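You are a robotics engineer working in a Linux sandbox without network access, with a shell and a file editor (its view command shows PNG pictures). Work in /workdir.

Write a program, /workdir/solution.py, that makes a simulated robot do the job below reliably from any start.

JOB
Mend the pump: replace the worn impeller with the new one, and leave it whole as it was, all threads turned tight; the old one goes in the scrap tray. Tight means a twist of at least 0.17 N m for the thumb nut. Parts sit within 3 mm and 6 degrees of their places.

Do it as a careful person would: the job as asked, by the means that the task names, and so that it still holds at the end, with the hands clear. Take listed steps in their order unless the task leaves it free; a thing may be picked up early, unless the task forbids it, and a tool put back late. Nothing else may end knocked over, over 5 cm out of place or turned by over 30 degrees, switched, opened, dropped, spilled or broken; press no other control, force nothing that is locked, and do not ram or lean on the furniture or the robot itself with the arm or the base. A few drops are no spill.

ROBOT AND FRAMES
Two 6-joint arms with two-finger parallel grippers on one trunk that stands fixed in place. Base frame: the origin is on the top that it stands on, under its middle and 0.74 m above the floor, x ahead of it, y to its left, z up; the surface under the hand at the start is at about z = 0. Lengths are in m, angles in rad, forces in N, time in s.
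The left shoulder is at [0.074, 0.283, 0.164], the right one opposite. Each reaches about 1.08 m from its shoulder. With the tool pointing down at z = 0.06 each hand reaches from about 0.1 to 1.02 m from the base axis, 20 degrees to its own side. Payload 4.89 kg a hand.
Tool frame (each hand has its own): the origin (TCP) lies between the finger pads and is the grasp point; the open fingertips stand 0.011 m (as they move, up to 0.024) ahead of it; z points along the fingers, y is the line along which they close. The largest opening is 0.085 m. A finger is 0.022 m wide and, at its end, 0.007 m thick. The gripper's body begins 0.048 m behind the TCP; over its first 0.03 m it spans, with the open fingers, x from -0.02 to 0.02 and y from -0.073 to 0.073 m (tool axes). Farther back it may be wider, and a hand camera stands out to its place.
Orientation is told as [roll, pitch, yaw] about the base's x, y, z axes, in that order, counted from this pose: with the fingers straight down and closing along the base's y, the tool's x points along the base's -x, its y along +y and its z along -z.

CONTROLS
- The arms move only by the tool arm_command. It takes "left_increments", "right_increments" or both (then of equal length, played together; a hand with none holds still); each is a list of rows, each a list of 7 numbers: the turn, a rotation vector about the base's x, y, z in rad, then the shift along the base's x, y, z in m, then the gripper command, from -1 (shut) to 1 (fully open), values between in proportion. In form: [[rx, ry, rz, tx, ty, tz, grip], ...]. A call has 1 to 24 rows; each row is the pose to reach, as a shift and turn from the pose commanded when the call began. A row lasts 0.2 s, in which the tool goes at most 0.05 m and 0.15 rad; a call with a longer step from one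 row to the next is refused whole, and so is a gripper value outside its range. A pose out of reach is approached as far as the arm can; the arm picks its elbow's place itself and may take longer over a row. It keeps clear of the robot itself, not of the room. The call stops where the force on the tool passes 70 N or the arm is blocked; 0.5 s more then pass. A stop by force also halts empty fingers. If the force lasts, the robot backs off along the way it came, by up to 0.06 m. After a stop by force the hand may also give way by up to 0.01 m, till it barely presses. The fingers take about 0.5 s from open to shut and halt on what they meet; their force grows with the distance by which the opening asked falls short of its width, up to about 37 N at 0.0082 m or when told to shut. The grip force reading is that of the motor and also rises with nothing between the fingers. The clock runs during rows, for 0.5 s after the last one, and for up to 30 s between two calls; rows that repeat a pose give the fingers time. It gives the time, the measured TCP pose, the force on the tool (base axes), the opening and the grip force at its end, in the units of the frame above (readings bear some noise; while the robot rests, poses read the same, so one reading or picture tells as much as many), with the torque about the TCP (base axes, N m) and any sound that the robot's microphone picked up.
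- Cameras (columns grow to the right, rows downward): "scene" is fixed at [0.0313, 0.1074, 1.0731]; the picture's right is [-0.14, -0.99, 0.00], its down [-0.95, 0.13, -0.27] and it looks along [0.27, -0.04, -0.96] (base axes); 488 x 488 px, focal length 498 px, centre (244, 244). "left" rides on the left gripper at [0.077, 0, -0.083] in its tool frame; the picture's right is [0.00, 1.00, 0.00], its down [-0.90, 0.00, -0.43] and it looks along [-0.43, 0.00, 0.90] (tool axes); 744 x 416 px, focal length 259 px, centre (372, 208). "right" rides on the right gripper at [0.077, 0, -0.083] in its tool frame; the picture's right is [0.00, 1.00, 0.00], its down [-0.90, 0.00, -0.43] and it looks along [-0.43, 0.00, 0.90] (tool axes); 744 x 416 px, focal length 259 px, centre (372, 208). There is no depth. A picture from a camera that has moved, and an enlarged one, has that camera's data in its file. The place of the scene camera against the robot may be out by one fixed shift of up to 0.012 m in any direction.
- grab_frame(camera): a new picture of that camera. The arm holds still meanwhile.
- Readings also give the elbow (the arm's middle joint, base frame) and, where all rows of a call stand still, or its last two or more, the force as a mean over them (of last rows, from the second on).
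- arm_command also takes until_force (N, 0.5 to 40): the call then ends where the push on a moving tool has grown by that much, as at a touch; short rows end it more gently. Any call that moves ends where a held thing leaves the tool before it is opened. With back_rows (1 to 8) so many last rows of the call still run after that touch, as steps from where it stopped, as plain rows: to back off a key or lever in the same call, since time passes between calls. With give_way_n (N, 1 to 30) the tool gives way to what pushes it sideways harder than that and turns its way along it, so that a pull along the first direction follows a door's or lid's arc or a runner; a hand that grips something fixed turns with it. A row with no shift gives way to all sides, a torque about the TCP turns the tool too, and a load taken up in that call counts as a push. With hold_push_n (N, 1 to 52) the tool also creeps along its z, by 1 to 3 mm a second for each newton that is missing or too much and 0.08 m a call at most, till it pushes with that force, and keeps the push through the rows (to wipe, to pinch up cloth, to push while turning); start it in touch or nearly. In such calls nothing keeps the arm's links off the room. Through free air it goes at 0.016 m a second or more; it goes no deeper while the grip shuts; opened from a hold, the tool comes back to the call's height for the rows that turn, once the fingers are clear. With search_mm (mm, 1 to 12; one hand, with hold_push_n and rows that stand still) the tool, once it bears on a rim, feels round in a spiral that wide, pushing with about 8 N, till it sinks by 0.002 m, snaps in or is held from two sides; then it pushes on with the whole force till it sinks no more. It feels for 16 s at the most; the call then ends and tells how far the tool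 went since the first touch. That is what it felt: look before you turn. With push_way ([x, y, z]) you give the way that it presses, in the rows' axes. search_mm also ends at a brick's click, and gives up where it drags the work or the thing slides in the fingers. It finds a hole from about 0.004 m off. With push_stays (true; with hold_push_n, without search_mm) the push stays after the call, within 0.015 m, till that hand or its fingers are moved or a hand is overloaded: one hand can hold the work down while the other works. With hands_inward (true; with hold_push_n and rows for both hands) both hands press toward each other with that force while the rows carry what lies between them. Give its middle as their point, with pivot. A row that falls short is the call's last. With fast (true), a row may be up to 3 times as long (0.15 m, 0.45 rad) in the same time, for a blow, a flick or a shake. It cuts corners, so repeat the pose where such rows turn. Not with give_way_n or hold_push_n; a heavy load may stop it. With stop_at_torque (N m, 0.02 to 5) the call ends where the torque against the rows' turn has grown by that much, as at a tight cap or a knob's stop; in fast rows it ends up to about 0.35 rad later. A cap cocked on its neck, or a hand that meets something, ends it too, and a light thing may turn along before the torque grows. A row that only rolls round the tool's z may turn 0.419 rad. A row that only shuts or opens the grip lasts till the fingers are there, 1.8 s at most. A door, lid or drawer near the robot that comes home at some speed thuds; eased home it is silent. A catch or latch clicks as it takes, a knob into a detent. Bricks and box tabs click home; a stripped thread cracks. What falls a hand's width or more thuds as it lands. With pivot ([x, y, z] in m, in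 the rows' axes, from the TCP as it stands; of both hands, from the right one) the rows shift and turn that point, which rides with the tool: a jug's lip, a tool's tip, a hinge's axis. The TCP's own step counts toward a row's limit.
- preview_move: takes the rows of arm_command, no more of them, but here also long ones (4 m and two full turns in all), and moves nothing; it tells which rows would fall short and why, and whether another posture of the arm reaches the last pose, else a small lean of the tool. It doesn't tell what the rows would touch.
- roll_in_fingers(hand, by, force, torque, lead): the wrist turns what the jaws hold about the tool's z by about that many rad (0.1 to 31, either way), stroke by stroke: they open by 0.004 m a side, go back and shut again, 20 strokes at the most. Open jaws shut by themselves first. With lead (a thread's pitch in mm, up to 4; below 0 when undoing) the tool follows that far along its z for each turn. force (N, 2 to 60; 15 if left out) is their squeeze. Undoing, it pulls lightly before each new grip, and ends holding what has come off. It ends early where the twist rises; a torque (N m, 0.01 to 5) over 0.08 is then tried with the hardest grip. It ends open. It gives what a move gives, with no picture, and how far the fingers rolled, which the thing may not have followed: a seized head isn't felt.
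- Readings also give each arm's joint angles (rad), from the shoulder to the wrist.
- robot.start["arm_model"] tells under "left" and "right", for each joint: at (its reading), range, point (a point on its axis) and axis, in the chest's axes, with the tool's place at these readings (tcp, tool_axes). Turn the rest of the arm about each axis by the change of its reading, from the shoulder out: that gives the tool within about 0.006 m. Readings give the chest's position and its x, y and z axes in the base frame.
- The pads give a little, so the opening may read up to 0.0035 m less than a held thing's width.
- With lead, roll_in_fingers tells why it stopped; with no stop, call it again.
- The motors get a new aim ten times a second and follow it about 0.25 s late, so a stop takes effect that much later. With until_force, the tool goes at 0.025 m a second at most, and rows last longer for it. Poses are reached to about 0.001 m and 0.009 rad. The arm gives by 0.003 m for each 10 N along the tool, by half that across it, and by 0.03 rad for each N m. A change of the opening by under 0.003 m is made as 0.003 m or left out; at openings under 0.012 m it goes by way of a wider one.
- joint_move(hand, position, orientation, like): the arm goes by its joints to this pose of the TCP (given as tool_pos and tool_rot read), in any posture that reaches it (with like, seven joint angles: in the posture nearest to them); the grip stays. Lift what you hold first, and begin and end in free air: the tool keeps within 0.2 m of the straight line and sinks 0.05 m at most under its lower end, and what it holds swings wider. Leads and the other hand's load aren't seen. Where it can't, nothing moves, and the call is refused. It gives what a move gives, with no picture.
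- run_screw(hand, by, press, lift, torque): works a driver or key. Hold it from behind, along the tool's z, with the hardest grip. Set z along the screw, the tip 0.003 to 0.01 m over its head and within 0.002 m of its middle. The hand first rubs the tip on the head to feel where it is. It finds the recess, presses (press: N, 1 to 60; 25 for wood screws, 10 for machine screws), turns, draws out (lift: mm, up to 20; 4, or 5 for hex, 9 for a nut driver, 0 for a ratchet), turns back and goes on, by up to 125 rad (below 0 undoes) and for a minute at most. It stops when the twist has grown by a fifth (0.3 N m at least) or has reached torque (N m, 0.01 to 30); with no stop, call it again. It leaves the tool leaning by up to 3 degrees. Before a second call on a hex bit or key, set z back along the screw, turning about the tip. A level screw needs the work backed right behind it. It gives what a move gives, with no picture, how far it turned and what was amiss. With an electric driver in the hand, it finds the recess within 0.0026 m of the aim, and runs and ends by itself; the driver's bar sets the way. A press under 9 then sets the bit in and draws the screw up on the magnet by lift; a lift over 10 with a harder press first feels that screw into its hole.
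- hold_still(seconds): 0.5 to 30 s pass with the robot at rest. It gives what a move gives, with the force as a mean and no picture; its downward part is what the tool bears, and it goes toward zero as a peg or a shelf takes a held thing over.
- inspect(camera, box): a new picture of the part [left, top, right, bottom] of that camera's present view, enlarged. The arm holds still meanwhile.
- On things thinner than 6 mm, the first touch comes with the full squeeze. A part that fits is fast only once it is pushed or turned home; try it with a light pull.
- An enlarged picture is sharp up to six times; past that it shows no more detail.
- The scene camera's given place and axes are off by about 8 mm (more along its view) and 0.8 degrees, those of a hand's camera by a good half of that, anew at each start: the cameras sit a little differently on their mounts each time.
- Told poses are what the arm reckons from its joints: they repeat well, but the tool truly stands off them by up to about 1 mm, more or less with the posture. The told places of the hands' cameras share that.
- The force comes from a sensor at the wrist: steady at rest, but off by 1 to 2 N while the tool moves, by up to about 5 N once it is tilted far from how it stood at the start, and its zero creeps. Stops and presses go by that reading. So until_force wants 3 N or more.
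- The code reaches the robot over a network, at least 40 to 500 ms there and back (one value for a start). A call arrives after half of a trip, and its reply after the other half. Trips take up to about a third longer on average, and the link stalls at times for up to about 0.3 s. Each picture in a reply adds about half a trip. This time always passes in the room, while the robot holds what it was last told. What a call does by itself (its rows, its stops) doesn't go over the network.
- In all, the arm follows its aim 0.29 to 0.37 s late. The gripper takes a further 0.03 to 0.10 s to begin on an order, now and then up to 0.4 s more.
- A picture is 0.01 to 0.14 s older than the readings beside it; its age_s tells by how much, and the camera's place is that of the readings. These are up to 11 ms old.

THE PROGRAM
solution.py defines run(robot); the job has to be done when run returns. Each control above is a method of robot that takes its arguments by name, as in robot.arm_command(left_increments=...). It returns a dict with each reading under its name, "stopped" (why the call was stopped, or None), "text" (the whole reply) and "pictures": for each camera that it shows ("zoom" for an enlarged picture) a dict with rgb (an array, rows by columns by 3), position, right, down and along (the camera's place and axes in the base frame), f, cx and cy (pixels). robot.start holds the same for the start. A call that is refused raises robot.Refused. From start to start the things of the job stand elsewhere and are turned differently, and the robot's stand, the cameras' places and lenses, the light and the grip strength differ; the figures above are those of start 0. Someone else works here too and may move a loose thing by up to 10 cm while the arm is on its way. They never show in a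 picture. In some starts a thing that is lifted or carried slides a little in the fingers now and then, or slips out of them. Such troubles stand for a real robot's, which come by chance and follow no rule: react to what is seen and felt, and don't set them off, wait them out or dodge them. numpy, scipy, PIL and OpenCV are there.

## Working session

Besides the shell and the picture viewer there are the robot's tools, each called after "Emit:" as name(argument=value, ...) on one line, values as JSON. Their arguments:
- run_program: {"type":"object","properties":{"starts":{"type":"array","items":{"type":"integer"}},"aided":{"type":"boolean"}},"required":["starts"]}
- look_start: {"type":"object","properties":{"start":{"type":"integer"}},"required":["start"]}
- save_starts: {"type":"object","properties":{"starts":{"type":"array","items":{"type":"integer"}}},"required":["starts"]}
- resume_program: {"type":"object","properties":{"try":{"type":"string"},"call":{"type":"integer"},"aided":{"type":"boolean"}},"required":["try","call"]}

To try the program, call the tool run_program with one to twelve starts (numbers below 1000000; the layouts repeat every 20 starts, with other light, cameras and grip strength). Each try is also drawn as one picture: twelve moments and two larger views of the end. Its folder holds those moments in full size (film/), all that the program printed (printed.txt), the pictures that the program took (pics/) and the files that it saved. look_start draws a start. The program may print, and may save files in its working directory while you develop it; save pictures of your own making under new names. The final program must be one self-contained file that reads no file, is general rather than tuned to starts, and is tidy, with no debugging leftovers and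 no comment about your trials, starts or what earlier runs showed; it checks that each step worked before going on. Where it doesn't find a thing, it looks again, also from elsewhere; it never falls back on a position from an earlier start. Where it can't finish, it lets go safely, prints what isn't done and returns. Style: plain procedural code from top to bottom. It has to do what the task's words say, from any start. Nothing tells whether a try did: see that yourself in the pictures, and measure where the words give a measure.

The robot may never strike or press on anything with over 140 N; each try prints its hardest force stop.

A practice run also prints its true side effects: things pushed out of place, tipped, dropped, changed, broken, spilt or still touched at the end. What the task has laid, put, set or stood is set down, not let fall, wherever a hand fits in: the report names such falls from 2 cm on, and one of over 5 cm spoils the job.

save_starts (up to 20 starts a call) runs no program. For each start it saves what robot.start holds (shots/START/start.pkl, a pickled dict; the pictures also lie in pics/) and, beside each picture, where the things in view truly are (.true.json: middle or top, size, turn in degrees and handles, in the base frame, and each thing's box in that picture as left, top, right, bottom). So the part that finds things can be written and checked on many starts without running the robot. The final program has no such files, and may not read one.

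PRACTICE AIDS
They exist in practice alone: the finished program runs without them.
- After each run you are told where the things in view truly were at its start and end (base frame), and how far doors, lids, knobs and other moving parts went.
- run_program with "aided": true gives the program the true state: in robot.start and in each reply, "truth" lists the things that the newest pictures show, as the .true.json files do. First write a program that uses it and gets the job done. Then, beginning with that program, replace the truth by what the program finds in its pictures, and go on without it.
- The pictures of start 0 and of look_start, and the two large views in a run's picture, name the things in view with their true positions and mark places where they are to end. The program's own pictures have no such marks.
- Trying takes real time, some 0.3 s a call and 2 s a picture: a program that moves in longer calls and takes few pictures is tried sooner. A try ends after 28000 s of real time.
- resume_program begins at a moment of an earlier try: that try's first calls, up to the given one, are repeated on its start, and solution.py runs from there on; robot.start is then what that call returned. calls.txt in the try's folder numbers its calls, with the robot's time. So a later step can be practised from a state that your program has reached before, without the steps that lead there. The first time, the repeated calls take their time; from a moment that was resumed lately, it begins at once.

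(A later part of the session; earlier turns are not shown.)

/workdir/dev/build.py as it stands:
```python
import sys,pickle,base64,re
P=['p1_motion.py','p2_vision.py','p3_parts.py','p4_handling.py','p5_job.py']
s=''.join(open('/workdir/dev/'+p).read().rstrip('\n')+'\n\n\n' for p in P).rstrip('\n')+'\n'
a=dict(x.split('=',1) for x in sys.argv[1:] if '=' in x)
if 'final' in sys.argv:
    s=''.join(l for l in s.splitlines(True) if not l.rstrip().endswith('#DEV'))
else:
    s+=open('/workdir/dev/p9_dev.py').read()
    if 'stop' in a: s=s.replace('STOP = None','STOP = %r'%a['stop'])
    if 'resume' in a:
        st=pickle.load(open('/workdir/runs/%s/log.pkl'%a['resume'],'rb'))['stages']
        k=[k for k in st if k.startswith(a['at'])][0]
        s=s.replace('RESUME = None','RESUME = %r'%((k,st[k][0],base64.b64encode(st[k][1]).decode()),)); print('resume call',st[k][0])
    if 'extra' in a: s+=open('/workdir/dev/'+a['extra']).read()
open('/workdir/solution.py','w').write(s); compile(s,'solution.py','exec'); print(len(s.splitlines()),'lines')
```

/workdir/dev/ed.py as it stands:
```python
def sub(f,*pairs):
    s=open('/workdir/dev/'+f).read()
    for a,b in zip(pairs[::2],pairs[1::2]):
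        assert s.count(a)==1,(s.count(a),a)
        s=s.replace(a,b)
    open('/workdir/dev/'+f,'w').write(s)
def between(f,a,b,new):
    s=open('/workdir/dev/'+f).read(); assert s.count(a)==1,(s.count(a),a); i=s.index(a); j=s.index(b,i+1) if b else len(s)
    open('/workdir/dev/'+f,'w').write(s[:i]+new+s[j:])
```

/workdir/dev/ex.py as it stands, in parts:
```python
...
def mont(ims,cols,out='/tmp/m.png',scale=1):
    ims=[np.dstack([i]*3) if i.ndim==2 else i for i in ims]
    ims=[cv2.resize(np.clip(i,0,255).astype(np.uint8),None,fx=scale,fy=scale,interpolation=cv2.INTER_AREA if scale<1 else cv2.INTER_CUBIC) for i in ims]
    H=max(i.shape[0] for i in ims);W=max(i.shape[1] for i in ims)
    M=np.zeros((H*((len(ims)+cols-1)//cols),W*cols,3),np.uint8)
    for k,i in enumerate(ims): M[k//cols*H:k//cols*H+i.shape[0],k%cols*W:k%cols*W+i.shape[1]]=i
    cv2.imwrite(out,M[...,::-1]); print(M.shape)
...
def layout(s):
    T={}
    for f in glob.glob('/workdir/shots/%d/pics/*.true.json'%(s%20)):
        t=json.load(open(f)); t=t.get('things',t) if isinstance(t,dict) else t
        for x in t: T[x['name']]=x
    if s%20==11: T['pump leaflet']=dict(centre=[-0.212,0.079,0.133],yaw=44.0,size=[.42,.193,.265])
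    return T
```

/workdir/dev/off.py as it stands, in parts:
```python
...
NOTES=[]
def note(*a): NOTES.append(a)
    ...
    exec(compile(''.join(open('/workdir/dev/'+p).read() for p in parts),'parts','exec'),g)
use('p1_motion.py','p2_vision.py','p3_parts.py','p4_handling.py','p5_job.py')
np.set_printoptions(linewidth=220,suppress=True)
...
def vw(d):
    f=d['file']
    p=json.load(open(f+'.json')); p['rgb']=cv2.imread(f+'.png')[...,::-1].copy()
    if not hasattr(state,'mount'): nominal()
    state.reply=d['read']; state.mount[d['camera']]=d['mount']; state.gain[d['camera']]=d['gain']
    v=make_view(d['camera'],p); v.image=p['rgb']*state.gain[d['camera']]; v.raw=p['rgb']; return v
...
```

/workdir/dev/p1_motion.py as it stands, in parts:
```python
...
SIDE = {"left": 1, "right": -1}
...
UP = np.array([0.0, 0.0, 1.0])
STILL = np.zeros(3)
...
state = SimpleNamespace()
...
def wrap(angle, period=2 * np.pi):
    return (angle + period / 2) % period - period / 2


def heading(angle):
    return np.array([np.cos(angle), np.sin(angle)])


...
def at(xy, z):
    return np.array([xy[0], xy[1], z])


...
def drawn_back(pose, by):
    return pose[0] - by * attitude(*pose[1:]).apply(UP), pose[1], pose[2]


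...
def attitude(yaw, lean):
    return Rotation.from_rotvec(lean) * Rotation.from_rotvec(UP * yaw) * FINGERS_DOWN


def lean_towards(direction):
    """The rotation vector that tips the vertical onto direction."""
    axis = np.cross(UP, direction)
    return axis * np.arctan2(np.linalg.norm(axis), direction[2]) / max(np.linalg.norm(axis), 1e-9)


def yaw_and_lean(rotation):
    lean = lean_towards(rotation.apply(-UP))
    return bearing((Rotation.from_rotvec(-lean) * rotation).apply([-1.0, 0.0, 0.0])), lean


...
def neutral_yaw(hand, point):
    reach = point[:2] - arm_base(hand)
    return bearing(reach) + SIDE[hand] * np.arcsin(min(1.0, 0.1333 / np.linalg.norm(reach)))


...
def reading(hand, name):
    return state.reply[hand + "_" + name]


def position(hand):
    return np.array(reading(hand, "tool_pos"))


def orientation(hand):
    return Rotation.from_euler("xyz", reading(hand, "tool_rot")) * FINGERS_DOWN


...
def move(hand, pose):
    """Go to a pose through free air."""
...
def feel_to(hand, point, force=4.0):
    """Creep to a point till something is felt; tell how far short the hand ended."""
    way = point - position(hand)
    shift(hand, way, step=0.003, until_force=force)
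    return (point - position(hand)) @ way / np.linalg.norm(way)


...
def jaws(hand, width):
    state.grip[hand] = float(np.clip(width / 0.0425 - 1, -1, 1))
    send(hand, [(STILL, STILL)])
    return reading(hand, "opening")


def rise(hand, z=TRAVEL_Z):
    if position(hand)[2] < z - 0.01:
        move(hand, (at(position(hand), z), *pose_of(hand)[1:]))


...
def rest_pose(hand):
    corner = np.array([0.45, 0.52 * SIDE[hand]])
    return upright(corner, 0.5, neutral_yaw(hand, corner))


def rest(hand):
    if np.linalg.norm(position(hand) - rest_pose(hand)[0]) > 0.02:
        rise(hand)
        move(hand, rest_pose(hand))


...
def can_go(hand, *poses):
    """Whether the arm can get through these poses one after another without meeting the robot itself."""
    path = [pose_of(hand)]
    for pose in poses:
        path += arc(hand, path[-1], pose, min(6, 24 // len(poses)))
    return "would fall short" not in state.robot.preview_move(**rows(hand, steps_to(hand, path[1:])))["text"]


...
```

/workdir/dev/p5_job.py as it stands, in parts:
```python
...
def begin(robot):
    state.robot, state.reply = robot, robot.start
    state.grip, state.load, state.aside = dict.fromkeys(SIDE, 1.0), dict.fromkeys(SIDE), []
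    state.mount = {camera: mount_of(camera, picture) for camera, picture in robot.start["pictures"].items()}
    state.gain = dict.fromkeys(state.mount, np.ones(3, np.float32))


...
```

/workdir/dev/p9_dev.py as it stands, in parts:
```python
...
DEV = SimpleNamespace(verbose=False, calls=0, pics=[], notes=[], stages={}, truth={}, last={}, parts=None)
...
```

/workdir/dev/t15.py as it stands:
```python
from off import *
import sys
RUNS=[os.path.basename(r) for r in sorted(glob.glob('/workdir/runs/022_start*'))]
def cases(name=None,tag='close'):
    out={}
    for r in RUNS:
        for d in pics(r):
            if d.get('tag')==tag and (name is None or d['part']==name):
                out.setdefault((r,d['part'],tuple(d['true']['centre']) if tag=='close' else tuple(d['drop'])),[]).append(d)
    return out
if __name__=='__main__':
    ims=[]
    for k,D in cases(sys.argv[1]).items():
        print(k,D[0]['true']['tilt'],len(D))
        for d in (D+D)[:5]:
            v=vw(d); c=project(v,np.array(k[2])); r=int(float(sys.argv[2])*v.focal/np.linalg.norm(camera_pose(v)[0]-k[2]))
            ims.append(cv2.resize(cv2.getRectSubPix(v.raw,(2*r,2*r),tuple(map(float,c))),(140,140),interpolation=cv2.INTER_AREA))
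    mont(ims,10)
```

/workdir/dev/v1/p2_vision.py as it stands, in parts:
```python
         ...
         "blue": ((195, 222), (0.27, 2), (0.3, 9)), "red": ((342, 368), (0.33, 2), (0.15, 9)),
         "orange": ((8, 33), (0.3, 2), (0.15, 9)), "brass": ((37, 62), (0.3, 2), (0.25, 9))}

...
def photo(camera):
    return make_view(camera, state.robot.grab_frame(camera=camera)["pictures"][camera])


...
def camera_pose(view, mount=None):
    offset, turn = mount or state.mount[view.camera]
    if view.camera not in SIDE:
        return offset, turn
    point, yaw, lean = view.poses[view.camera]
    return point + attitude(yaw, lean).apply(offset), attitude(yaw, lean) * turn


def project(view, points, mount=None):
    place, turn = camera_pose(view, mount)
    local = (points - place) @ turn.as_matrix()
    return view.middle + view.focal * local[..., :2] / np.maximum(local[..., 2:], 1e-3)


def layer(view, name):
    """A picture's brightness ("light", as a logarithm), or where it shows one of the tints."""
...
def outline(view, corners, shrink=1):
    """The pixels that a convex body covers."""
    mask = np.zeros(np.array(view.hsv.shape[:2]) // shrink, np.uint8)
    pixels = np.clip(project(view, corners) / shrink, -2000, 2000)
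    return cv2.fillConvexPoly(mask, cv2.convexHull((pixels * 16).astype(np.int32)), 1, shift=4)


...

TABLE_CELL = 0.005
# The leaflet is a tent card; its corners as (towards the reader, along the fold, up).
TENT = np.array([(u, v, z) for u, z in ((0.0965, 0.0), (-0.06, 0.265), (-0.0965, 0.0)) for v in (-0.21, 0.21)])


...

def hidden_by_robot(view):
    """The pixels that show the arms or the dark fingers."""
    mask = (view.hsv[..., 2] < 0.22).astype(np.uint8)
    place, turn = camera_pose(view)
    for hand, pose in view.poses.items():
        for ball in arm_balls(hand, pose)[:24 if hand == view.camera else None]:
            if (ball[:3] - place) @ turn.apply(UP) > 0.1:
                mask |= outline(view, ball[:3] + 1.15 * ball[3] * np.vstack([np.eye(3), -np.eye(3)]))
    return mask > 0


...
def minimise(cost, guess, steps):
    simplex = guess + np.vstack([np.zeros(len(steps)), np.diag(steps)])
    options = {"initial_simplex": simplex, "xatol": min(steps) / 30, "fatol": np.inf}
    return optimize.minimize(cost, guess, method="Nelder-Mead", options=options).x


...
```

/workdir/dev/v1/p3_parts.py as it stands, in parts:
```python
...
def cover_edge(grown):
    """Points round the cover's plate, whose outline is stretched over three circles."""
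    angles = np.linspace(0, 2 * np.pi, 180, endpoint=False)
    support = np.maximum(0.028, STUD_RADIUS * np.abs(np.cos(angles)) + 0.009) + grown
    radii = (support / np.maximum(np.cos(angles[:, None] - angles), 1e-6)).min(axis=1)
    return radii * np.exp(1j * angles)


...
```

View /tmp/m.png

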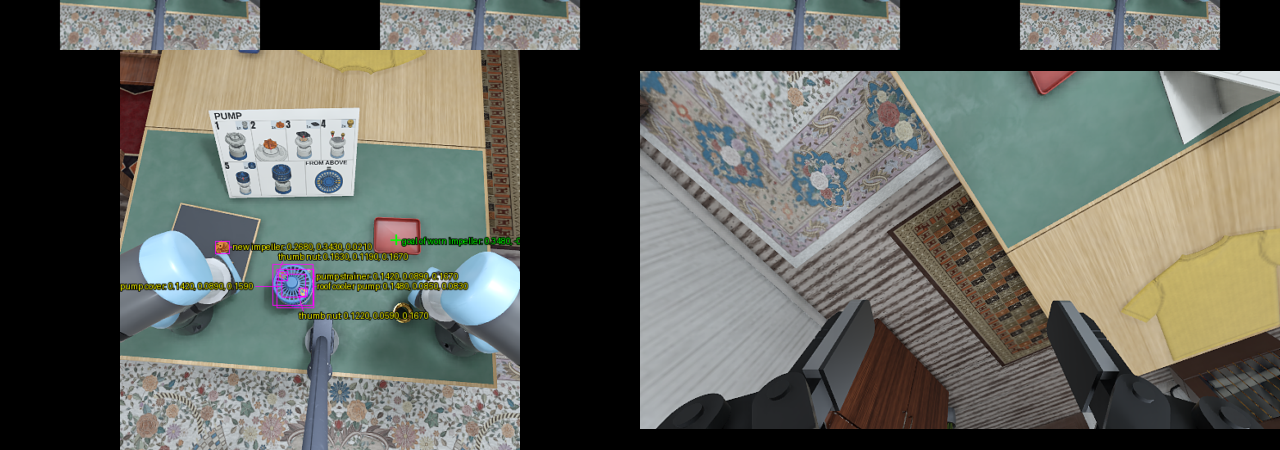

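```bash
cd /workdir/dev; mkdir -p v2; cp p*.py v2/; python3 - <<'E'
from ed import *
sub('p2_vision.py','''"orange": ((8, 33), (0.3, 2), (0.15, 9)), "brass": ((37, 62), (0.3, 2), (0.25, 9))}''',
'''"orange": ((8, 33), (0.3, 2), (0.15, 9)), "brass": ((37, 62), (0.3, 2), (0.25, 9)),
         "gold": ((28, 112), (0.25, 2), (0.1, 9)), "olive": ((25, 75), (0.1, 0.55), (0.1, 9))}''',
'''def hidden_by_robot(view):
    """The pixels that show the arms or the dark fingers."""
    mask = (view.hsv[..., 2] < 0.22).astype(np.uint8)
    place, turn = camera_pose(view)
    for hand, pose in view.poses.items():
''','''def hidden_by_robot(view):
    """The pixels that show the arms or the open fingers."""
    mask = np.zeros(view.hsv.shape[:2], np.uint8)
    place, turn = camera_pose(view)
    for hand, pose in view.poses.items():
        for side in (1, -1) if hand == view.camera else ():
            mask |= outline(view, pose[0] + attitude(*pose[1:]).apply(FINGER * [1, side, 1]))
''',
'''TABLE_CELL = 0.005
''','''TABLE_CELL = 0.005
FINGER = np.array([(x, y, z) for x in (-0.02, 0.02)
                   for y, z in ((0.04, 0.014), (0.06, 0.014), (0.08, -0.045), (0.025, -0.06))])
''')
E
cat > p3b_lying.py <<'E'
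# ---------------------------------------------------------------- parts that lie any way up
# A shape is a list of convex pieces, each given by points round it; z counts from the part's foot.

def turned(*profile):
    angles = np.linspace(0, 2 * np.pi, 20, endpoint=False)
    return np.vstack([np.c_[radius * heading(angles).T, np.full(len(angles), z)] for radius, z in profile])


NUT_SHAPE = [turned((0.0064, 0), (0.0064, 0.002)), turned((0.0048, 0), (0.0048, 0.012)),
             turned((0.0048, 0.012), (0.0114, 0.0155), (0.0114, 0.026))]
STRAINER_SHAPE = [turned((0.053, 0), (0.053, 0.054)), turned((0.0148, 0.054), (0.0148, 0.072))]
IMPELLER_SHAPE = [turned((0.0215, 0), (0.0215, 0.008), (0.008, 0.013)), turned((0.007, 0), (0.007, 0.024))]
COVER_SHAPE = [np.array([(edge.real, edge.imag, z) for edge in cover_edge(0.0)[::3] for z in (0, 0.003)]),
               turned((0.014, 0), (0.014, 0.018))]
PUMP_SHAPE = turned((0.058, 0), (0.058, 0.135), (0.045, 0.18))


def silhouette(view, part, foot, turn):
    return np.bitwise_or.reduce([outline(view, foot + turn.apply(piece), 3) for piece in part.shape])


def tint_evidence(view, part, guess):
    """For each pixel of a reduced picture, 1 where it shows a part's tint, -1 where not and 0 where it is hidden."""
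    width = int(0.06 * part.size * view.focal / np.linalg.norm(camera_pose(view)[0] - guess)) * 2 + 1
    tint = cv2.morphologyEx(layer(view, part.tint), cv2.MORPH_CLOSE, np.ones((width, width)))
    hidden = hidden_by_robot(view)
    if guess[2] < 0.1:
        hidden |= outline(view, at(state.pump.xy, 0.0) + PUMP_SHAPE) > 0
    return cv2.resize((2 * tint - 1) * ~hidden, np.array(tint.shape[::-1]) // 3, interpolation=cv2.INTER_AREA)


def fit_shape(views, part, guess):
    """How a part lies whose middle is near guess, from its outlines in several views: (foot, rotation), or None."""
    evidence = [tint_evidence(view, part, guess) for view in views]
    points = np.vstack(part.shape)
    half = points[:, 2].max() / 2
    areas = [silhouette(view, part, guess - half * UP, Rotation.identity()).sum() + 1.0 for view in views]

    def placed(fit):
        turn = Rotation.from_rotvec([fit[3], fit[4], 0.0]) * Rotation.from_rotvec(UP * fit[5])
        return guess + fit[:3] - half * turn.apply(UP), turn

    def misfit(fit):
        foot, turn = placed(fit)
        lowest = foot[2] + turn.apply(points)[:, 2].min()
        match = np.mean([(silhouette(view, part, foot, turn) * seen).sum() / area for view, seen, area in zip(views, evidence, areas)])
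        return -match + 20 * max(-lowest, 0) + (4 * np.clip(lowest - 0.003, 0, 0.02) if guess[2] < 0.1 else 0)

    steps = np.r_[np.full(3, part.size / 5), 0.3, 0.3, 0.3]
    yaws = np.arange(6 if part.name == "cover" else 1) * np.pi / 6
    attitudes = [np.r_[tilt * heading(k * np.pi / 4), yaw] for yaw in yaws for tilt in np.arange(5) * np.pi / 4
                 for k in range(8 if tilt else 1)]
    best = np.zeros(6)
    for _ in range(2):
        fits = []
        for upper in (True, False):
            starts = [np.r_[best[:3], turn] for turn in attitudes if (np.hypot(*turn[:2]) < 1.6) == upper]
            fits += [minimise(misfit, start, steps) for start in sorted(starts, key=misfit)[:2]]
        best = minimise(misfit, min(fits, key=misfit), steps / 3)
    foot, turn = placed(best)
    inside = [silhouette(view, part, foot, turn) for view in views]
    beside = [cv2.dilate(mask, np.ones((3, 3)), iterations=int(mask.sum() ** 0.5 / 6) + 1) - mask for mask in inside]
    match = [np.mean([(mask * seen).sum() / (mask.sum() + 1.0) for mask, seen in zip(masks, evidence)]) for masks in (inside, beside)]
    note("shape", part.name, match, foot, turn.apply(UP)) #DEV
    return (foot, turn) if match[0] > 0.2 and match[0] - match[1] > 0.9 else None
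E
sed -i "s/use('p1_motion.py','p2_vision.py','p3_parts.py',/use('p1_motion.py','p2_vision.py','p3_parts.py','p3b_lying.py',/" off.py
sed -i "s/'p3_parts.py','p4_handling.py'/'p3_parts.py','p3b_lying.py','p4_handling.py'/" build.py
cat > t16.py <<'E'
from t15 import *
from multiprocessing import Pool
P={'nut':('gold',NUT_SHAPE,.026),'strainer':('blue',STRAINER_SHAPE,.075),'cover':('black',COVER_SHAPE,.056),'worn impeller':('olive',IMPELLER_SHAPE,.035),'new impeller':('orange',IMPELLER_SHAPE,.035)}
def one(a):
    cv2.setNumThreads(1)
    k,D=a; t,sh,size=P[k[1]]; part=SimpleNamespace(name=k[1],tint=t,shape=sh,size=size)
    state.pump=SimpleNamespace(xy=np.array(layout(int(k[0].split('start')[1]))['pump cover']['centre'][:2]))
    V=[vw(d) for d in D[:4]]; c=np.array(k[2]); g=c+np.random.default_rng(1).uniform(-1,1,3)*size/4
    t0=time.time(); r=fit_shape(V,part,g); n=NOTES[-1]; h=np.vstack(sh)[:,2].max()/2
    ims=[]
    turn=r[1] if r else Rotation.from_rotvec(lean_towards(n[4]))
    for v in V[:2]:
        m=cv2.resize(silhouette(v,part,n[3],turn),(744,416),interpolation=cv2.INTER_NEAREST); im=v.raw.copy()
        cv2.drawContours(im,cv2.findContours(m,cv2.RETR_LIST,cv2.CHAIN_APPROX_NONE)[0],-1,(255,0,255),2)
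        p=project(v,c); R=int(size*1.1*v.focal/np.linalg.norm(camera_pose(v)[0]-c))
        ims.append(cv2.resize(cv2.getRectSubPix(im,(2*R,2*R),tuple(map(float,p))),(125,125),interpolation=cv2.INTER_AREA))
    return "%s %-13s n%d z %.3f tilt %3d fit %3.0f err %s match %s %s %.0fs"%(k[0][4:],k[1],len(V),c[2],D[0]['true']['tilt'],np.degrees(np.arccos(n[4][2])),np.round((n[3]+h*n[4]-c)*1000,1),np.round(n[2],2),r is not None,time.time()-t0),ims
if __name__=='__main__':
    C=sorted([x for x in cases().items() if len(x[1])>1],key=lambda x:x[0][1]); ims=[]
    with Pool(os.cpu_count()) as p:
        for s,i in p.map(one,C,1): print(s); ims+=i
    mont(ims,12)
E
nproc; time python3 t16.py
```

```text
2
start0 cover         n4 z 0.184 tilt   0 fit 100 err [ -1.4  -1.8 -48.9] match [ 0.49 -0.58] True 2s
start10 cover         n4 z 0.014 tilt   7 fit 169 err [-95.5 -15.5   3.6] match [0.54 0.3 ] False 2s
start11 cover         n4 z 0.009 tilt   0 fit   0 err [0.8 0.7 0.1] match [ 0.63 -0.99] True 2s
start13 cover         n4 z 0.013 tilt 180 fit 175 err [-0.3  0.6 -1. ] match [ 0.59 -0.99] True 2s
start4 cover         n2 z 0.183 tilt   4 fit  30 err [  6.   -9.  -42.5] match [ 0.78 -0.69] True 1s
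start5 cover         n4 z 0.159 tilt   0 fit   5 err [ 1.7  1.  -2.8] match [ 0.79 -0.83] True 2s
start13 new impeller  n4 z 0.012 tilt   0 fit   0 err [-0.7  0.1  0.2] match [ 0.7  -0.81] True 1s
start9 new impeller  n4 z 0.012 tilt   0 fit   0 err [ 0.  -0.2 -0.1] match [ 0.84 -0.97] True 2s
start0 nut           n4 z 0.013 tilt   0 fit   0 err [ 0.   0.2 -1.5] match [ 0.9  -0.94] True 2s
start0 nut           n4 z 0.011 tilt  76 fit  73 err [-1.4  0.5 -1.4] match [ 0.94 -0.9 ] True 2s
start10 nut           n4 z 0.011 tilt  90 fit  90 err [-0.6  0.2 -0.3] match [ 0.93 -0.92] True 2s
start11 nut           n4 z 0.011 tilt  90 fit  89 err [-0.8 -1.4 -0.6] match [ 0.95 -0.91] True 2s
start13 nut           n2 z 0.011 tilt  90 fit  93 err [1.  1.4 1.1] match [ 0.89 -0.91] True 1s
start13 nut           n4 z 0.012 tilt  90 fit  90 err [ 0.1  0.5 -0.9] match [ 0.9  -0.84] True 2s
start4 nut           n4 z 0.013 tilt   0 fit   0 err [-0.4 -1.  -1.3] match [ 0.92 -0.94] True 2s
start5 nut           n4 z 0.013 tilt   0 fit   0 err [ 0.   0.5 -1.3] match [ 0.93 -0.93] True 2s
start9 nut           n4 z 0.013 tilt 180 fit 180 err [ 0.2 -0.3  0. ] match [ 0.91 -0.87] True 2s
start0 strainer      n4 z 0.038 tilt 172 fit 172 err [0.7 0.2 6.8] match [ 0.94 -0.75] True 1s
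start10 strainer      n4 z 0.060 tilt  37 fit  35 err [-0.5 -1.2 -0.2] match [ 0.9 -0.7] True 1s
start11 strainer      n4 z 0.036 tilt   0 fit   0 err [0.3 0.1 0.1] match [ 0.89 -0.9 ] True 1s
start13 strainer      n4 z 0.036 tilt 180 fit   5 err [ 1.3 -0.7 12.7] match [ 0.88 -0.85] True 1s
start16 strainer      n4 z 0.168 tilt   0 fit 179 err [  0.3   0.3 -19.9] match [ 0.95 -0.75] True 1s
start19 strainer      n4 z 0.136 tilt  78 fit 101 err [ 1.2 16.2  0.3] match [ 0.81 -0.78] True 1s
start4 strainer      n3 z 0.036 tilt 180 fit 178 err [-1.6  0.1  5.3] match [ 0.85 -0.74] True 1s
start5 strainer      n4 z 0.036 tilt   0 fit   4 err [0.6 0.9 6.7] match [ 0.93 -0.83] True 1s
start6 strainer      n4 z 0.134 tilt  86 fit  84 err [-1.5  0.8 -7.3] match [ 0.9  -0.84] True 1s
start8 strainer      n3 z 0.036 tilt 180 fit 180 err [-1.1 -1.5  3.1] match [ 0.93 -0.69] True 1s
start9 strainer      n4 z 0.036 tilt   0 fit   0 err [ 0.4 -1.7  0.9] match [ 0.92 -0.83] True 1s
start11 worn impeller n3 z 0.149 tilt   0 fit  17 err [-0.1 -3.   0.9] match [ 0.73 -0.85] True 1s
start13 worn impeller n4 z 0.149 tilt   0 fit 165 err [ -0.1  -2.7 -13.4] match [ 0.64 -0.96] True 1s
start9 worn impeller n4 z 0.149 tilt   0 fit 166 err [ -0.8  -0.3 -13.3] match [ 0.67 -0.95] True 1s
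(750, 1500, 3)
real	0m27.841s
user	0m54.209s
sys	0m0.567s
```

View /tmp/m.png

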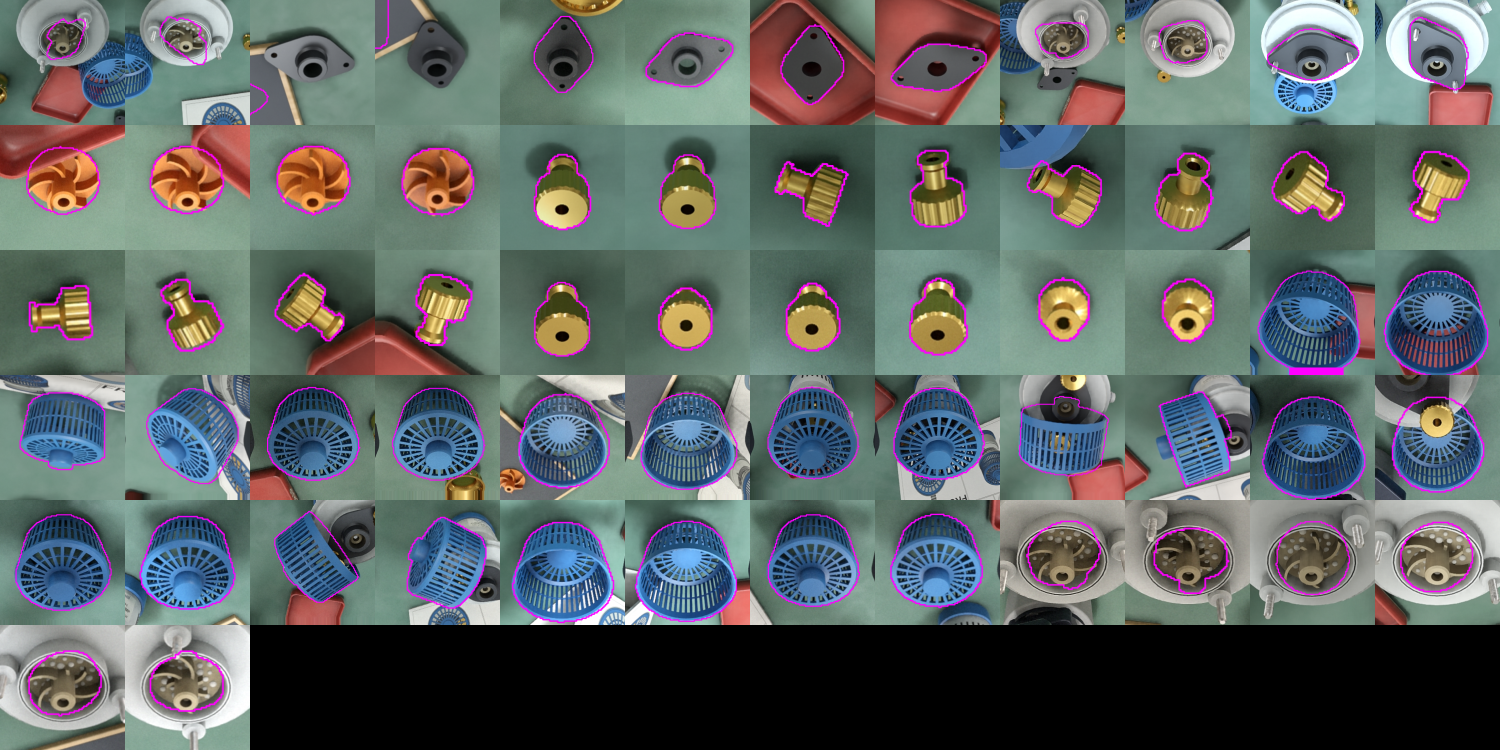

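```bash
cd /workdir/dev; python3 - <<'E'
from ed import *
sub('p2_vision.py','pixels = np.clip(project(view, corners) / shrink, -2000, 2000)','pixels = np.clip((project(view, corners) + 0.5) / shrink - 0.5, -2000, 2000)')
E
cat > t17.py <<'E'
from t16 import *
for name,mk_,x0 in (('strainer',lambda x:[turned((x[0],x[1]),(x[2],x[3])),STRAINER_SHAPE[1]],[.053,0,.052,.054]),('new impeller',lambda x:[turned((x[0],x[1]),(x[2],x[3]),(.008,x[4])),IMPELLER_SHAPE[1]],[.0215,0,.0215,.008,.013])):
    t,sh,size=P[name]; part=SimpleNamespace(name=name,tint=t,shape=sh,size=size); S=[]
    h=np.vstack(sh)[:,2].max()/2
    for k,D in cases(name).items():
        if D[0]['true']['tilt'] not in (0,180): continue
        state.pump=SimpleNamespace(xy=np.array(layout(int(k[0].split('start')[1]))['pump cover']['centre'][:2]))
        turn=Rotation.from_rotvec([np.radians(D[0]['true']['tilt']),0,0]); c=np.array(k[2])
        for d in D:
            v=vw(d); S.append((v,tint_evidence(v,part,c),c-h*turn.apply(UP),turn,dict(state.mount)))
    def cost(x):
        part.shape=mk_(x); tot=0
        for v,e,f,t,m in S:
            state.mount=m; tot-=(silhouette(v,part,f,t)*e).sum()/(e>0).sum()
        return tot
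    x=np.array(x0,float)
    for _ in range(2): x=minimise(cost,x,np.full(len(x),.003))
    print(name,len(S),x.round(4),cost(np.array(x0)),cost(x))
E
python3 t17.py
```

```text
strainer 30 [0.0519 0.0007 0.0515 0.0549] -25.335832605479737 -25.468527682501
new impeller 9 [0.022  0.0015 0.0198 0.0063 0.0161] -6.74801852051366 -6.994287457715443
```

```bash
cd /workdir/dev; python3 - <<'E'
from ed import *
sub('p3b_lying.py','turned((0.053, 0), (0.053, 0.054))','turned((0.052, 0), (0.052, 0.0545))',
'turned((0.0215, 0), (0.0215, 0.008), (0.008, 0.013))','turned((0.022, 0), (0.022, 0.002), (0.02, 0.0065), (0.008, 0.014))')
between('p3b_lying.py','def fit_shape',None,'''def fit_shape(views, part, guess, doubt=STILL):
    """How a part lies whose middle is near guess, by its outlines in several views: (foot, rotation), or None.

    Where the outlines leave it open which end is up, the way that doubt points is avoided."""
    evidence = [tint_evidence(view, part, guess) for view in views]
    points = np.vstack(part.shape)
    areas = [silhouette(view, part, guess - part.half * UP, Rotation.identity()).sum() + 1.0 for view in views]

    def placed(fit):
        turn = Rotation.from_rotvec([fit[3], fit[4], 0.0]) * Rotation.from_rotvec(UP * fit[5])
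        return guess + fit[:3] - part.half * turn.apply(UP), turn

    def misfit(fit):
        foot, turn = placed(fit)
        lowest, axis = foot[2] + turn.apply(points)[:, 2].min(), turn.apply(UP)
        match = np.mean([(silhouette(view, part, foot, turn) * seen).sum() / area for view, seen, area in zip(views, evidence, areas)])
        unlikely = 30 * max(-lowest, 0) + 5 * np.clip(lowest, 0, 0.025) if guess[2] < 0.1 else -0.04 * axis[2]
        return unlikely + 0.1 * axis @ doubt + 10 * max(np.linalg.norm(fit[:3]) - part.size, 0) - match

    steps = np.r_[np.full(3, part.size / 5), 0.3, 0.3, 0.3]
    yaws = np.arange(6 if part.name == "cover" else 1) * np.pi / 6
    attitudes = [np.r_[tilt * heading(k * np.pi / 4), yaw] for yaw in yaws for tilt in np.arange(5) * np.pi / 4
                 for k in range(8 if tilt else 1)]
    best = np.zeros(6)
    for _ in range(3):
        starts = sorted((np.r_[best[:3], turn] for turn in attitudes), key=misfit)
        upper, lower = [[start for start in starts if (np.hypot(*start[3:5]) < 1.6) == side][:2] for side in (True, False)]
        best = min((minimise(misfit, minimise(misfit, start, steps), steps / 3) for start in [best, *upper, *lower]), key=misfit)
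    foot, turn = placed(best)
    inside = [silhouette(view, part, foot, turn) for view in views]
    beside = [cv2.dilate(mask, np.ones((3, 3)), iterations=int(mask.sum() ** 0.5 / 6) + 1) - mask for mask in inside]
    match = [np.mean([(mask * seen).sum() / (mask.sum() + 1.0) for mask, seen in zip(masks, evidence)]) for masks in (inside, beside)]
    note("shape", part.name, match, foot, turn.apply(UP)) #DEV
    return (foot, turn) if match[0] - match[1] > 1.1 else None
''')
sub('t16.py','shape=sh,size=size)','shape=sh,size=size,half=np.vstack(sh)[:,2].max()/2)')
E
time python3 t16.py
```

```text
start0 cover         n4 z 0.184 tilt   0 fit  38 err [  4.2  -8.5 -40.1] match [ 0.38 -0.81] True 5s
start10 cover         n4 z 0.014 tilt   7 fit 151 err [-50.8  -9.2   0.6] match [0.59 0.05] False 6s
start11 cover         n4 z 0.009 tilt   0 fit   1 err [0.6 0.5 0.4] match [ 0.63 -0.99] True 5s
start13 cover         n4 z 0.013 tilt 180 fit 174 err [-0.2  0.7 -0.9] match [ 0.59 -0.98] True 5s
start4 cover         n2 z 0.183 tilt   4 fit  30 err [  6.1  -7.7 -40.6] match [ 0.77 -0.7 ] True 3s
start5 cover         n4 z 0.159 tilt   0 fit   6 err [ 1.9  1.7 -2.4] match [ 0.79 -0.84] True 5s
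start13 new impeller  n4 z 0.012 tilt   0 fit   4 err [-0.6  0.   1.5] match [ 0.75 -0.8 ] True 5s
start9 new impeller  n4 z 0.012 tilt   0 fit   2 err [ 0.3 -0.7  0.6] match [ 0.92 -0.95] True 5s
start0 nut           n4 z 0.013 tilt   0 fit   0 err [ 0.1  0.3 -0.8] match [ 0.89 -0.94] True 7s
start0 nut           n4 z 0.011 tilt  76 fit  75 err [-1.4  0.6 -0.9] match [ 0.94 -0.91] True 8s
start10 nut           n4 z 0.011 tilt  90 fit  90 err [-0.6  0.3  0.1] match [ 0.92 -0.92] True 8s
start11 nut           n4 z 0.011 tilt  90 fit  90 err [-0.6 -1.3  0.2] match [ 0.94 -0.9 ] True 8s
start13 nut           n2 z 0.011 tilt  90 fit  87 err [0.6 0.9 0.2] match [ 0.92 -0.91] True 5s
start13 nut           n4 z 0.012 tilt  90 fit  90 err [ 0.1  0.4 -0.6] match [ 0.89 -0.84] True 8s
start4 nut           n4 z 0.013 tilt   0 fit   0 err [-0.5 -0.9 -0.7] match [ 0.91 -0.94] True 7s
start5 nut           n4 z 0.013 tilt   0 fit   1 err [-0.1  0.5 -0.7] match [ 0.92 -0.94] True 8s
start9 nut           n4 z 0.013 tilt 180 fit 179 err [ 0.4 -0.3  0.3] match [ 0.9  -0.89] True 8s
start0 strainer      n4 z 0.038 tilt 172 fit 172 err [1.  0.4 7.7] match [ 0.96 -0.74] True 4s
start10 strainer      n4 z 0.060 tilt  37 fit  36 err [-0.4 -0.6 -0.6] match [ 0.94 -0.7 ] True 5s
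start11 strainer      n4 z 0.036 tilt   0 fit   0 err [0.5 0.3 0.1] match [ 0.92 -0.89] True 4s
start13 strainer      n4 z 0.036 tilt 180 fit 180 err [-0.2 -0.7  0. ] match [ 0.85 -0.85] True 5s
start16 strainer      n4 z 0.168 tilt   0 fit   1 err [-0.6  0.5 -0.9] match [ 0.98 -0.76] True 4s
start19 strainer      n4 z 0.136 tilt  78 fit 101 err [ 0.8 16.5  2.2] match [ 0.82 -0.78] True 5s
start4 strainer      n3 z 0.036 tilt 180 fit 178 err [-0.8 -0.7  6.8] match [ 0.87 -0.73] True 3s
start5 strainer      n4 z 0.036 tilt   0 fit   6 err [-1.1 -1.2  6.3] match [ 0.94 -0.81] True 4s
start6 strainer      n4 z 0.134 tilt  86 fit  81 err [-1.3  0.8 -5.5] match [ 0.89 -0.84] True 4s
start8 strainer      n3 z 0.036 tilt 180 fit 178 err [-0.7 -1.3  3.3] match [ 0.96 -0.7 ] True 4s
start9 strainer      n4 z 0.036 tilt   0 fit   2 err [ 1.2 -1.4  2.1] match [ 0.94 -0.82] True 4s
start11 worn impeller n3 z 0.149 tilt   0 fit  10 err [-0.3 -2.2  4.7] match [ 0.72 -0.88] True 4s
start13 worn impeller n4 z 0.149 tilt   0 fit  14 err [1.2 1.9 3.2] match [ 0.66 -0.96] True 5s
start9 worn impeller n4 z 0.149 tilt   0 fit  15 err [ 2.8 -1.9  3.5] match [ 0.68 -0.94] True 4s
(750, 1500, 3)
real	1m25.054s
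user	2m46.757s
sys	0m0.544s
```

```bash
cd /workdir/dev; cat > x3.py <<'E'

def grasp(grips, foot, turn, by_handle, yaw, cocked):
    aside, level, _ = grips[by_handle]
    frame = turn * Rotation.from_rotvec(UP * yaw)
    tool = frame * Rotation.from_rotvec([0.0, np.pi * by_handle + cocked, 0.0])
    level += (1 if by_handle else -1) * abs(np.sin(cocked)) * (0.011 + 0.007 * np.cos(cocked))
    return foot + frame.apply([0.0, aside, level]) + (0.007 * abs(np.sin(cocked)) - 0.024) * tool.apply(UP), tool
def as_pose(hand, point, tool):
    yaw, lean = yaw_and_lean(tool)
    neutral = neutral_yaw(hand, point - 0.242 * tool.apply(UP))
    return point, neutral + wrap(yaw - neutral), lean
def plain_run(robot):
    begin(robot)
    for hand in SIDE: rise(hand,0.5)
    for hand in SIDE: rest(hand)
    G=[(0,.012,.0127),(0,.017,.0225)]
    for cocked in (0,np.pi/2):
      for psi in (2.1,):
        tool=attitude(psi+np.pi,np.cross(UP,at(heading(psi),0))*(np.pi-cocked)/2)
        turn=tool*grasp(G,STILL,Rotation.identity(),False,0,cocked)[1].inv()
        foot=np.array([.5,0,.42])
        A=as_pose("left",*grasp(G,foot,turn,False,0,cocked))
        jaws("left",.0127); move("left",A)
        for yaw in (0,np.pi,np.pi/2,-np.pi/2):
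            B=as_pose("right",*grasp(G,foot,turn,True,yaw,0))
            jaws("right",.0355)
            if not can_go("right",drawn_back(B,.1)): continue
            move("right",drawn_back(B,.1)); ok=can_go("right",B)
            move("right",drawn_back(B,.04))
            short=feel_to("right",B[0])
            note("PASS",cocked,yaw,"camz",orientation("right").apply([1,0,0])[2],ok,"short",short,state.reply["stopped"],state.reply["text"][:200].replace("\n"," "))
            photo("left"); jaws("right",.0225); note("   closed",reading("right","opening"),position("right")-B[0]); jaws("right",.0355)
            move("right",drawn_back(B,.1)); move("right",rest_pose("right"))
        move("left",rest_pose("left"))
E
python3 build.py extra=x3.py
```

```text
1564 lines
```

Emit:
run_program(starts=[2], aided=true)

```text
start 2: the program ran to its end; ended at 151 s after 89 calls; force stops 0; side effects: none; picture: runs/024_start2/film.png
truly, at the start (base frame, m): roof cooler pump middle [0.148, 0.085, 0.083], turned -124.0 degrees; new impeller middle [0.268, 0.343, 0.021], turned 88.0 degrees; pump cover middle [0.142, 0.089, 0.159], turned -124.0 degrees; thumb nut middle [0.163, 0.119, 0.167], turned -124.0 degrees; thumb nut middle [0.122, 0.059, 0.167], turned -124.0 degrees; pump strainer middle [0.142, 0.089, 0.167], turned -124.0 degrees; scrap top [0.348, -0.221, 0.004], turned -89.0 degrees; pump leaflet middle [0.559, 0.145, 0.133], turned -85.0 degrees; scrap tray middle [0.348, -0.221, 0.011], turned -89.0 degrees
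truly, at the end (base frame, m): roof cooler pump middle [0.148, 0.085, 0.083], turned -124.0 degrees; new impeller middle [0.268, 0.343, 0.021], turned 88.0 degrees; pump cover middle [0.142, 0.089, 0.159], turned -124.0 degrees; thumb nut middle [0.163, 0.119, 0.167], turned -124.0 degrees; thumb nut middle [0.122, 0.059, 0.167], turned -124.0 degrees; pump strainer middle [0.142, 0.089, 0.167], turned -124.0 degrees; scrap top [0.348, -0.221, 0.004], turned -89.0 degrees
END 89 151.2
```

```bash
cd /workdir/runs; grep -v TRUE 024_start2/notes.txt | cut -c12-330
```

```text
 PASS 0 0 camz 1 True short -0.0001169 None time_s: 23.5 left_tool_pos: [0.494, 0.011, 0.4201] left_tool_rot: [-0.274, -1.566, -0.77] left_wrist_force: [-0.6, 0.6, 1.4] left_torque: [0.05, 0.21, -0.04] left_opening: 0.0125 left_grasp_force: 0.1
    closed 0.0224 [ 0.0002  0.0004 -0.0004]
 preview right hand would fall short: row 6 (row 6: joint 6 at its end (1 is at the shoulder); short by 0.007 m and 0.052 rad; another posture of the arm reaches the last pose)
 PASS 0 1.571 camz 0 True short 3.343e-05 None time_s: 41.3 left_tool_pos: [0.4942, 0.0107, 0.42] left_tool_rot: [-0.276, -1.566, -0.768] left_wrist_force: [-0.6, 0.5, 1.1] left_torque: [0.0, 0.17, -0.02] left_opening: 0.0125 left_grasp_force: 0.0
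    closed 0.0224 [0.0005 0.0002 0.0002]
 PASS 0 -1.571 camz 0 True short -1.154e-05 None time_s: 59.6 left_tool_pos: [0.4942, 0.0107, 0.42] left_tool_rot: [-0.272, -1.565, -0.771] left_wrist_force: [-0.5, 0.6, 1.2] left_torque: [0.02, 0.18, -0.04] left_opening: 0.0125 left_grasp_force: 0.
    closed 0.0224 [-0.0002 -0.0001 -0.0008]
 PASS 1.571 0 camz 0.7132 True short -8.446e-05 None time_s: 86.2 left_tool_pos: [0.4947, 0.0101, 0.4321] left_tool_rot: [-0.001, -0.784, -1.04] left_wrist_force: [-0.3, 0.6, 0.6] left_torque: [-0.07, 0.06, -0.05] left_opening: 0.0125 left_grasp_force: 
    closed 0.0224 [-0.      0.      0.0001]
 PASS 1.571 3.142 camz -0.7061 True short 0.0005877 None time_s: 104.3 left_tool_pos: [0.4947, 0.0101, 0.4321] left_tool_rot: [-0.002, -0.784, -1.04] left_wrist_force: [-0.2, 0.5, 0.7] left_torque: [-0.04, 0.07, -0.04] left_opening: 0.0125 left_grasp_force:
    closed 0.0224 [ 0.001  -0.0002  0.0002]
 PASS 1.571 1.571 camz -0.005 True short 0.0007467 None time_s: 122.4 left_tool_pos: [0.4947, 0.0101, 0.4321] left_tool_rot: [-0.002, -0.784, -1.04] left_wrist_force: [-0.2, 0.6, 0.8] left_torque: [-0.04, 0.08, -0.05] left_opening: 0.0125 left_grasp_force:
    closed 0.0224 [ 0.0014 -0.0007  0.    ]
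 PASS 1.571 -1.571 camz 0.003 True short 0.0004688 None time_s: 139.4 left_tool_pos: [0.4947, 0.0101, 0.4321] left_tool_rot: [-0.002, -0.784, -1.04] left_wrist_force: [-0.4, 0.6, 1.0] left_torque: [-0.03, 0.07, -0.03] left_opening: 0.0125 left_grasp_force:
    closed 0.0224 [ 0.0006 -0.0004  0.    ]
2
```

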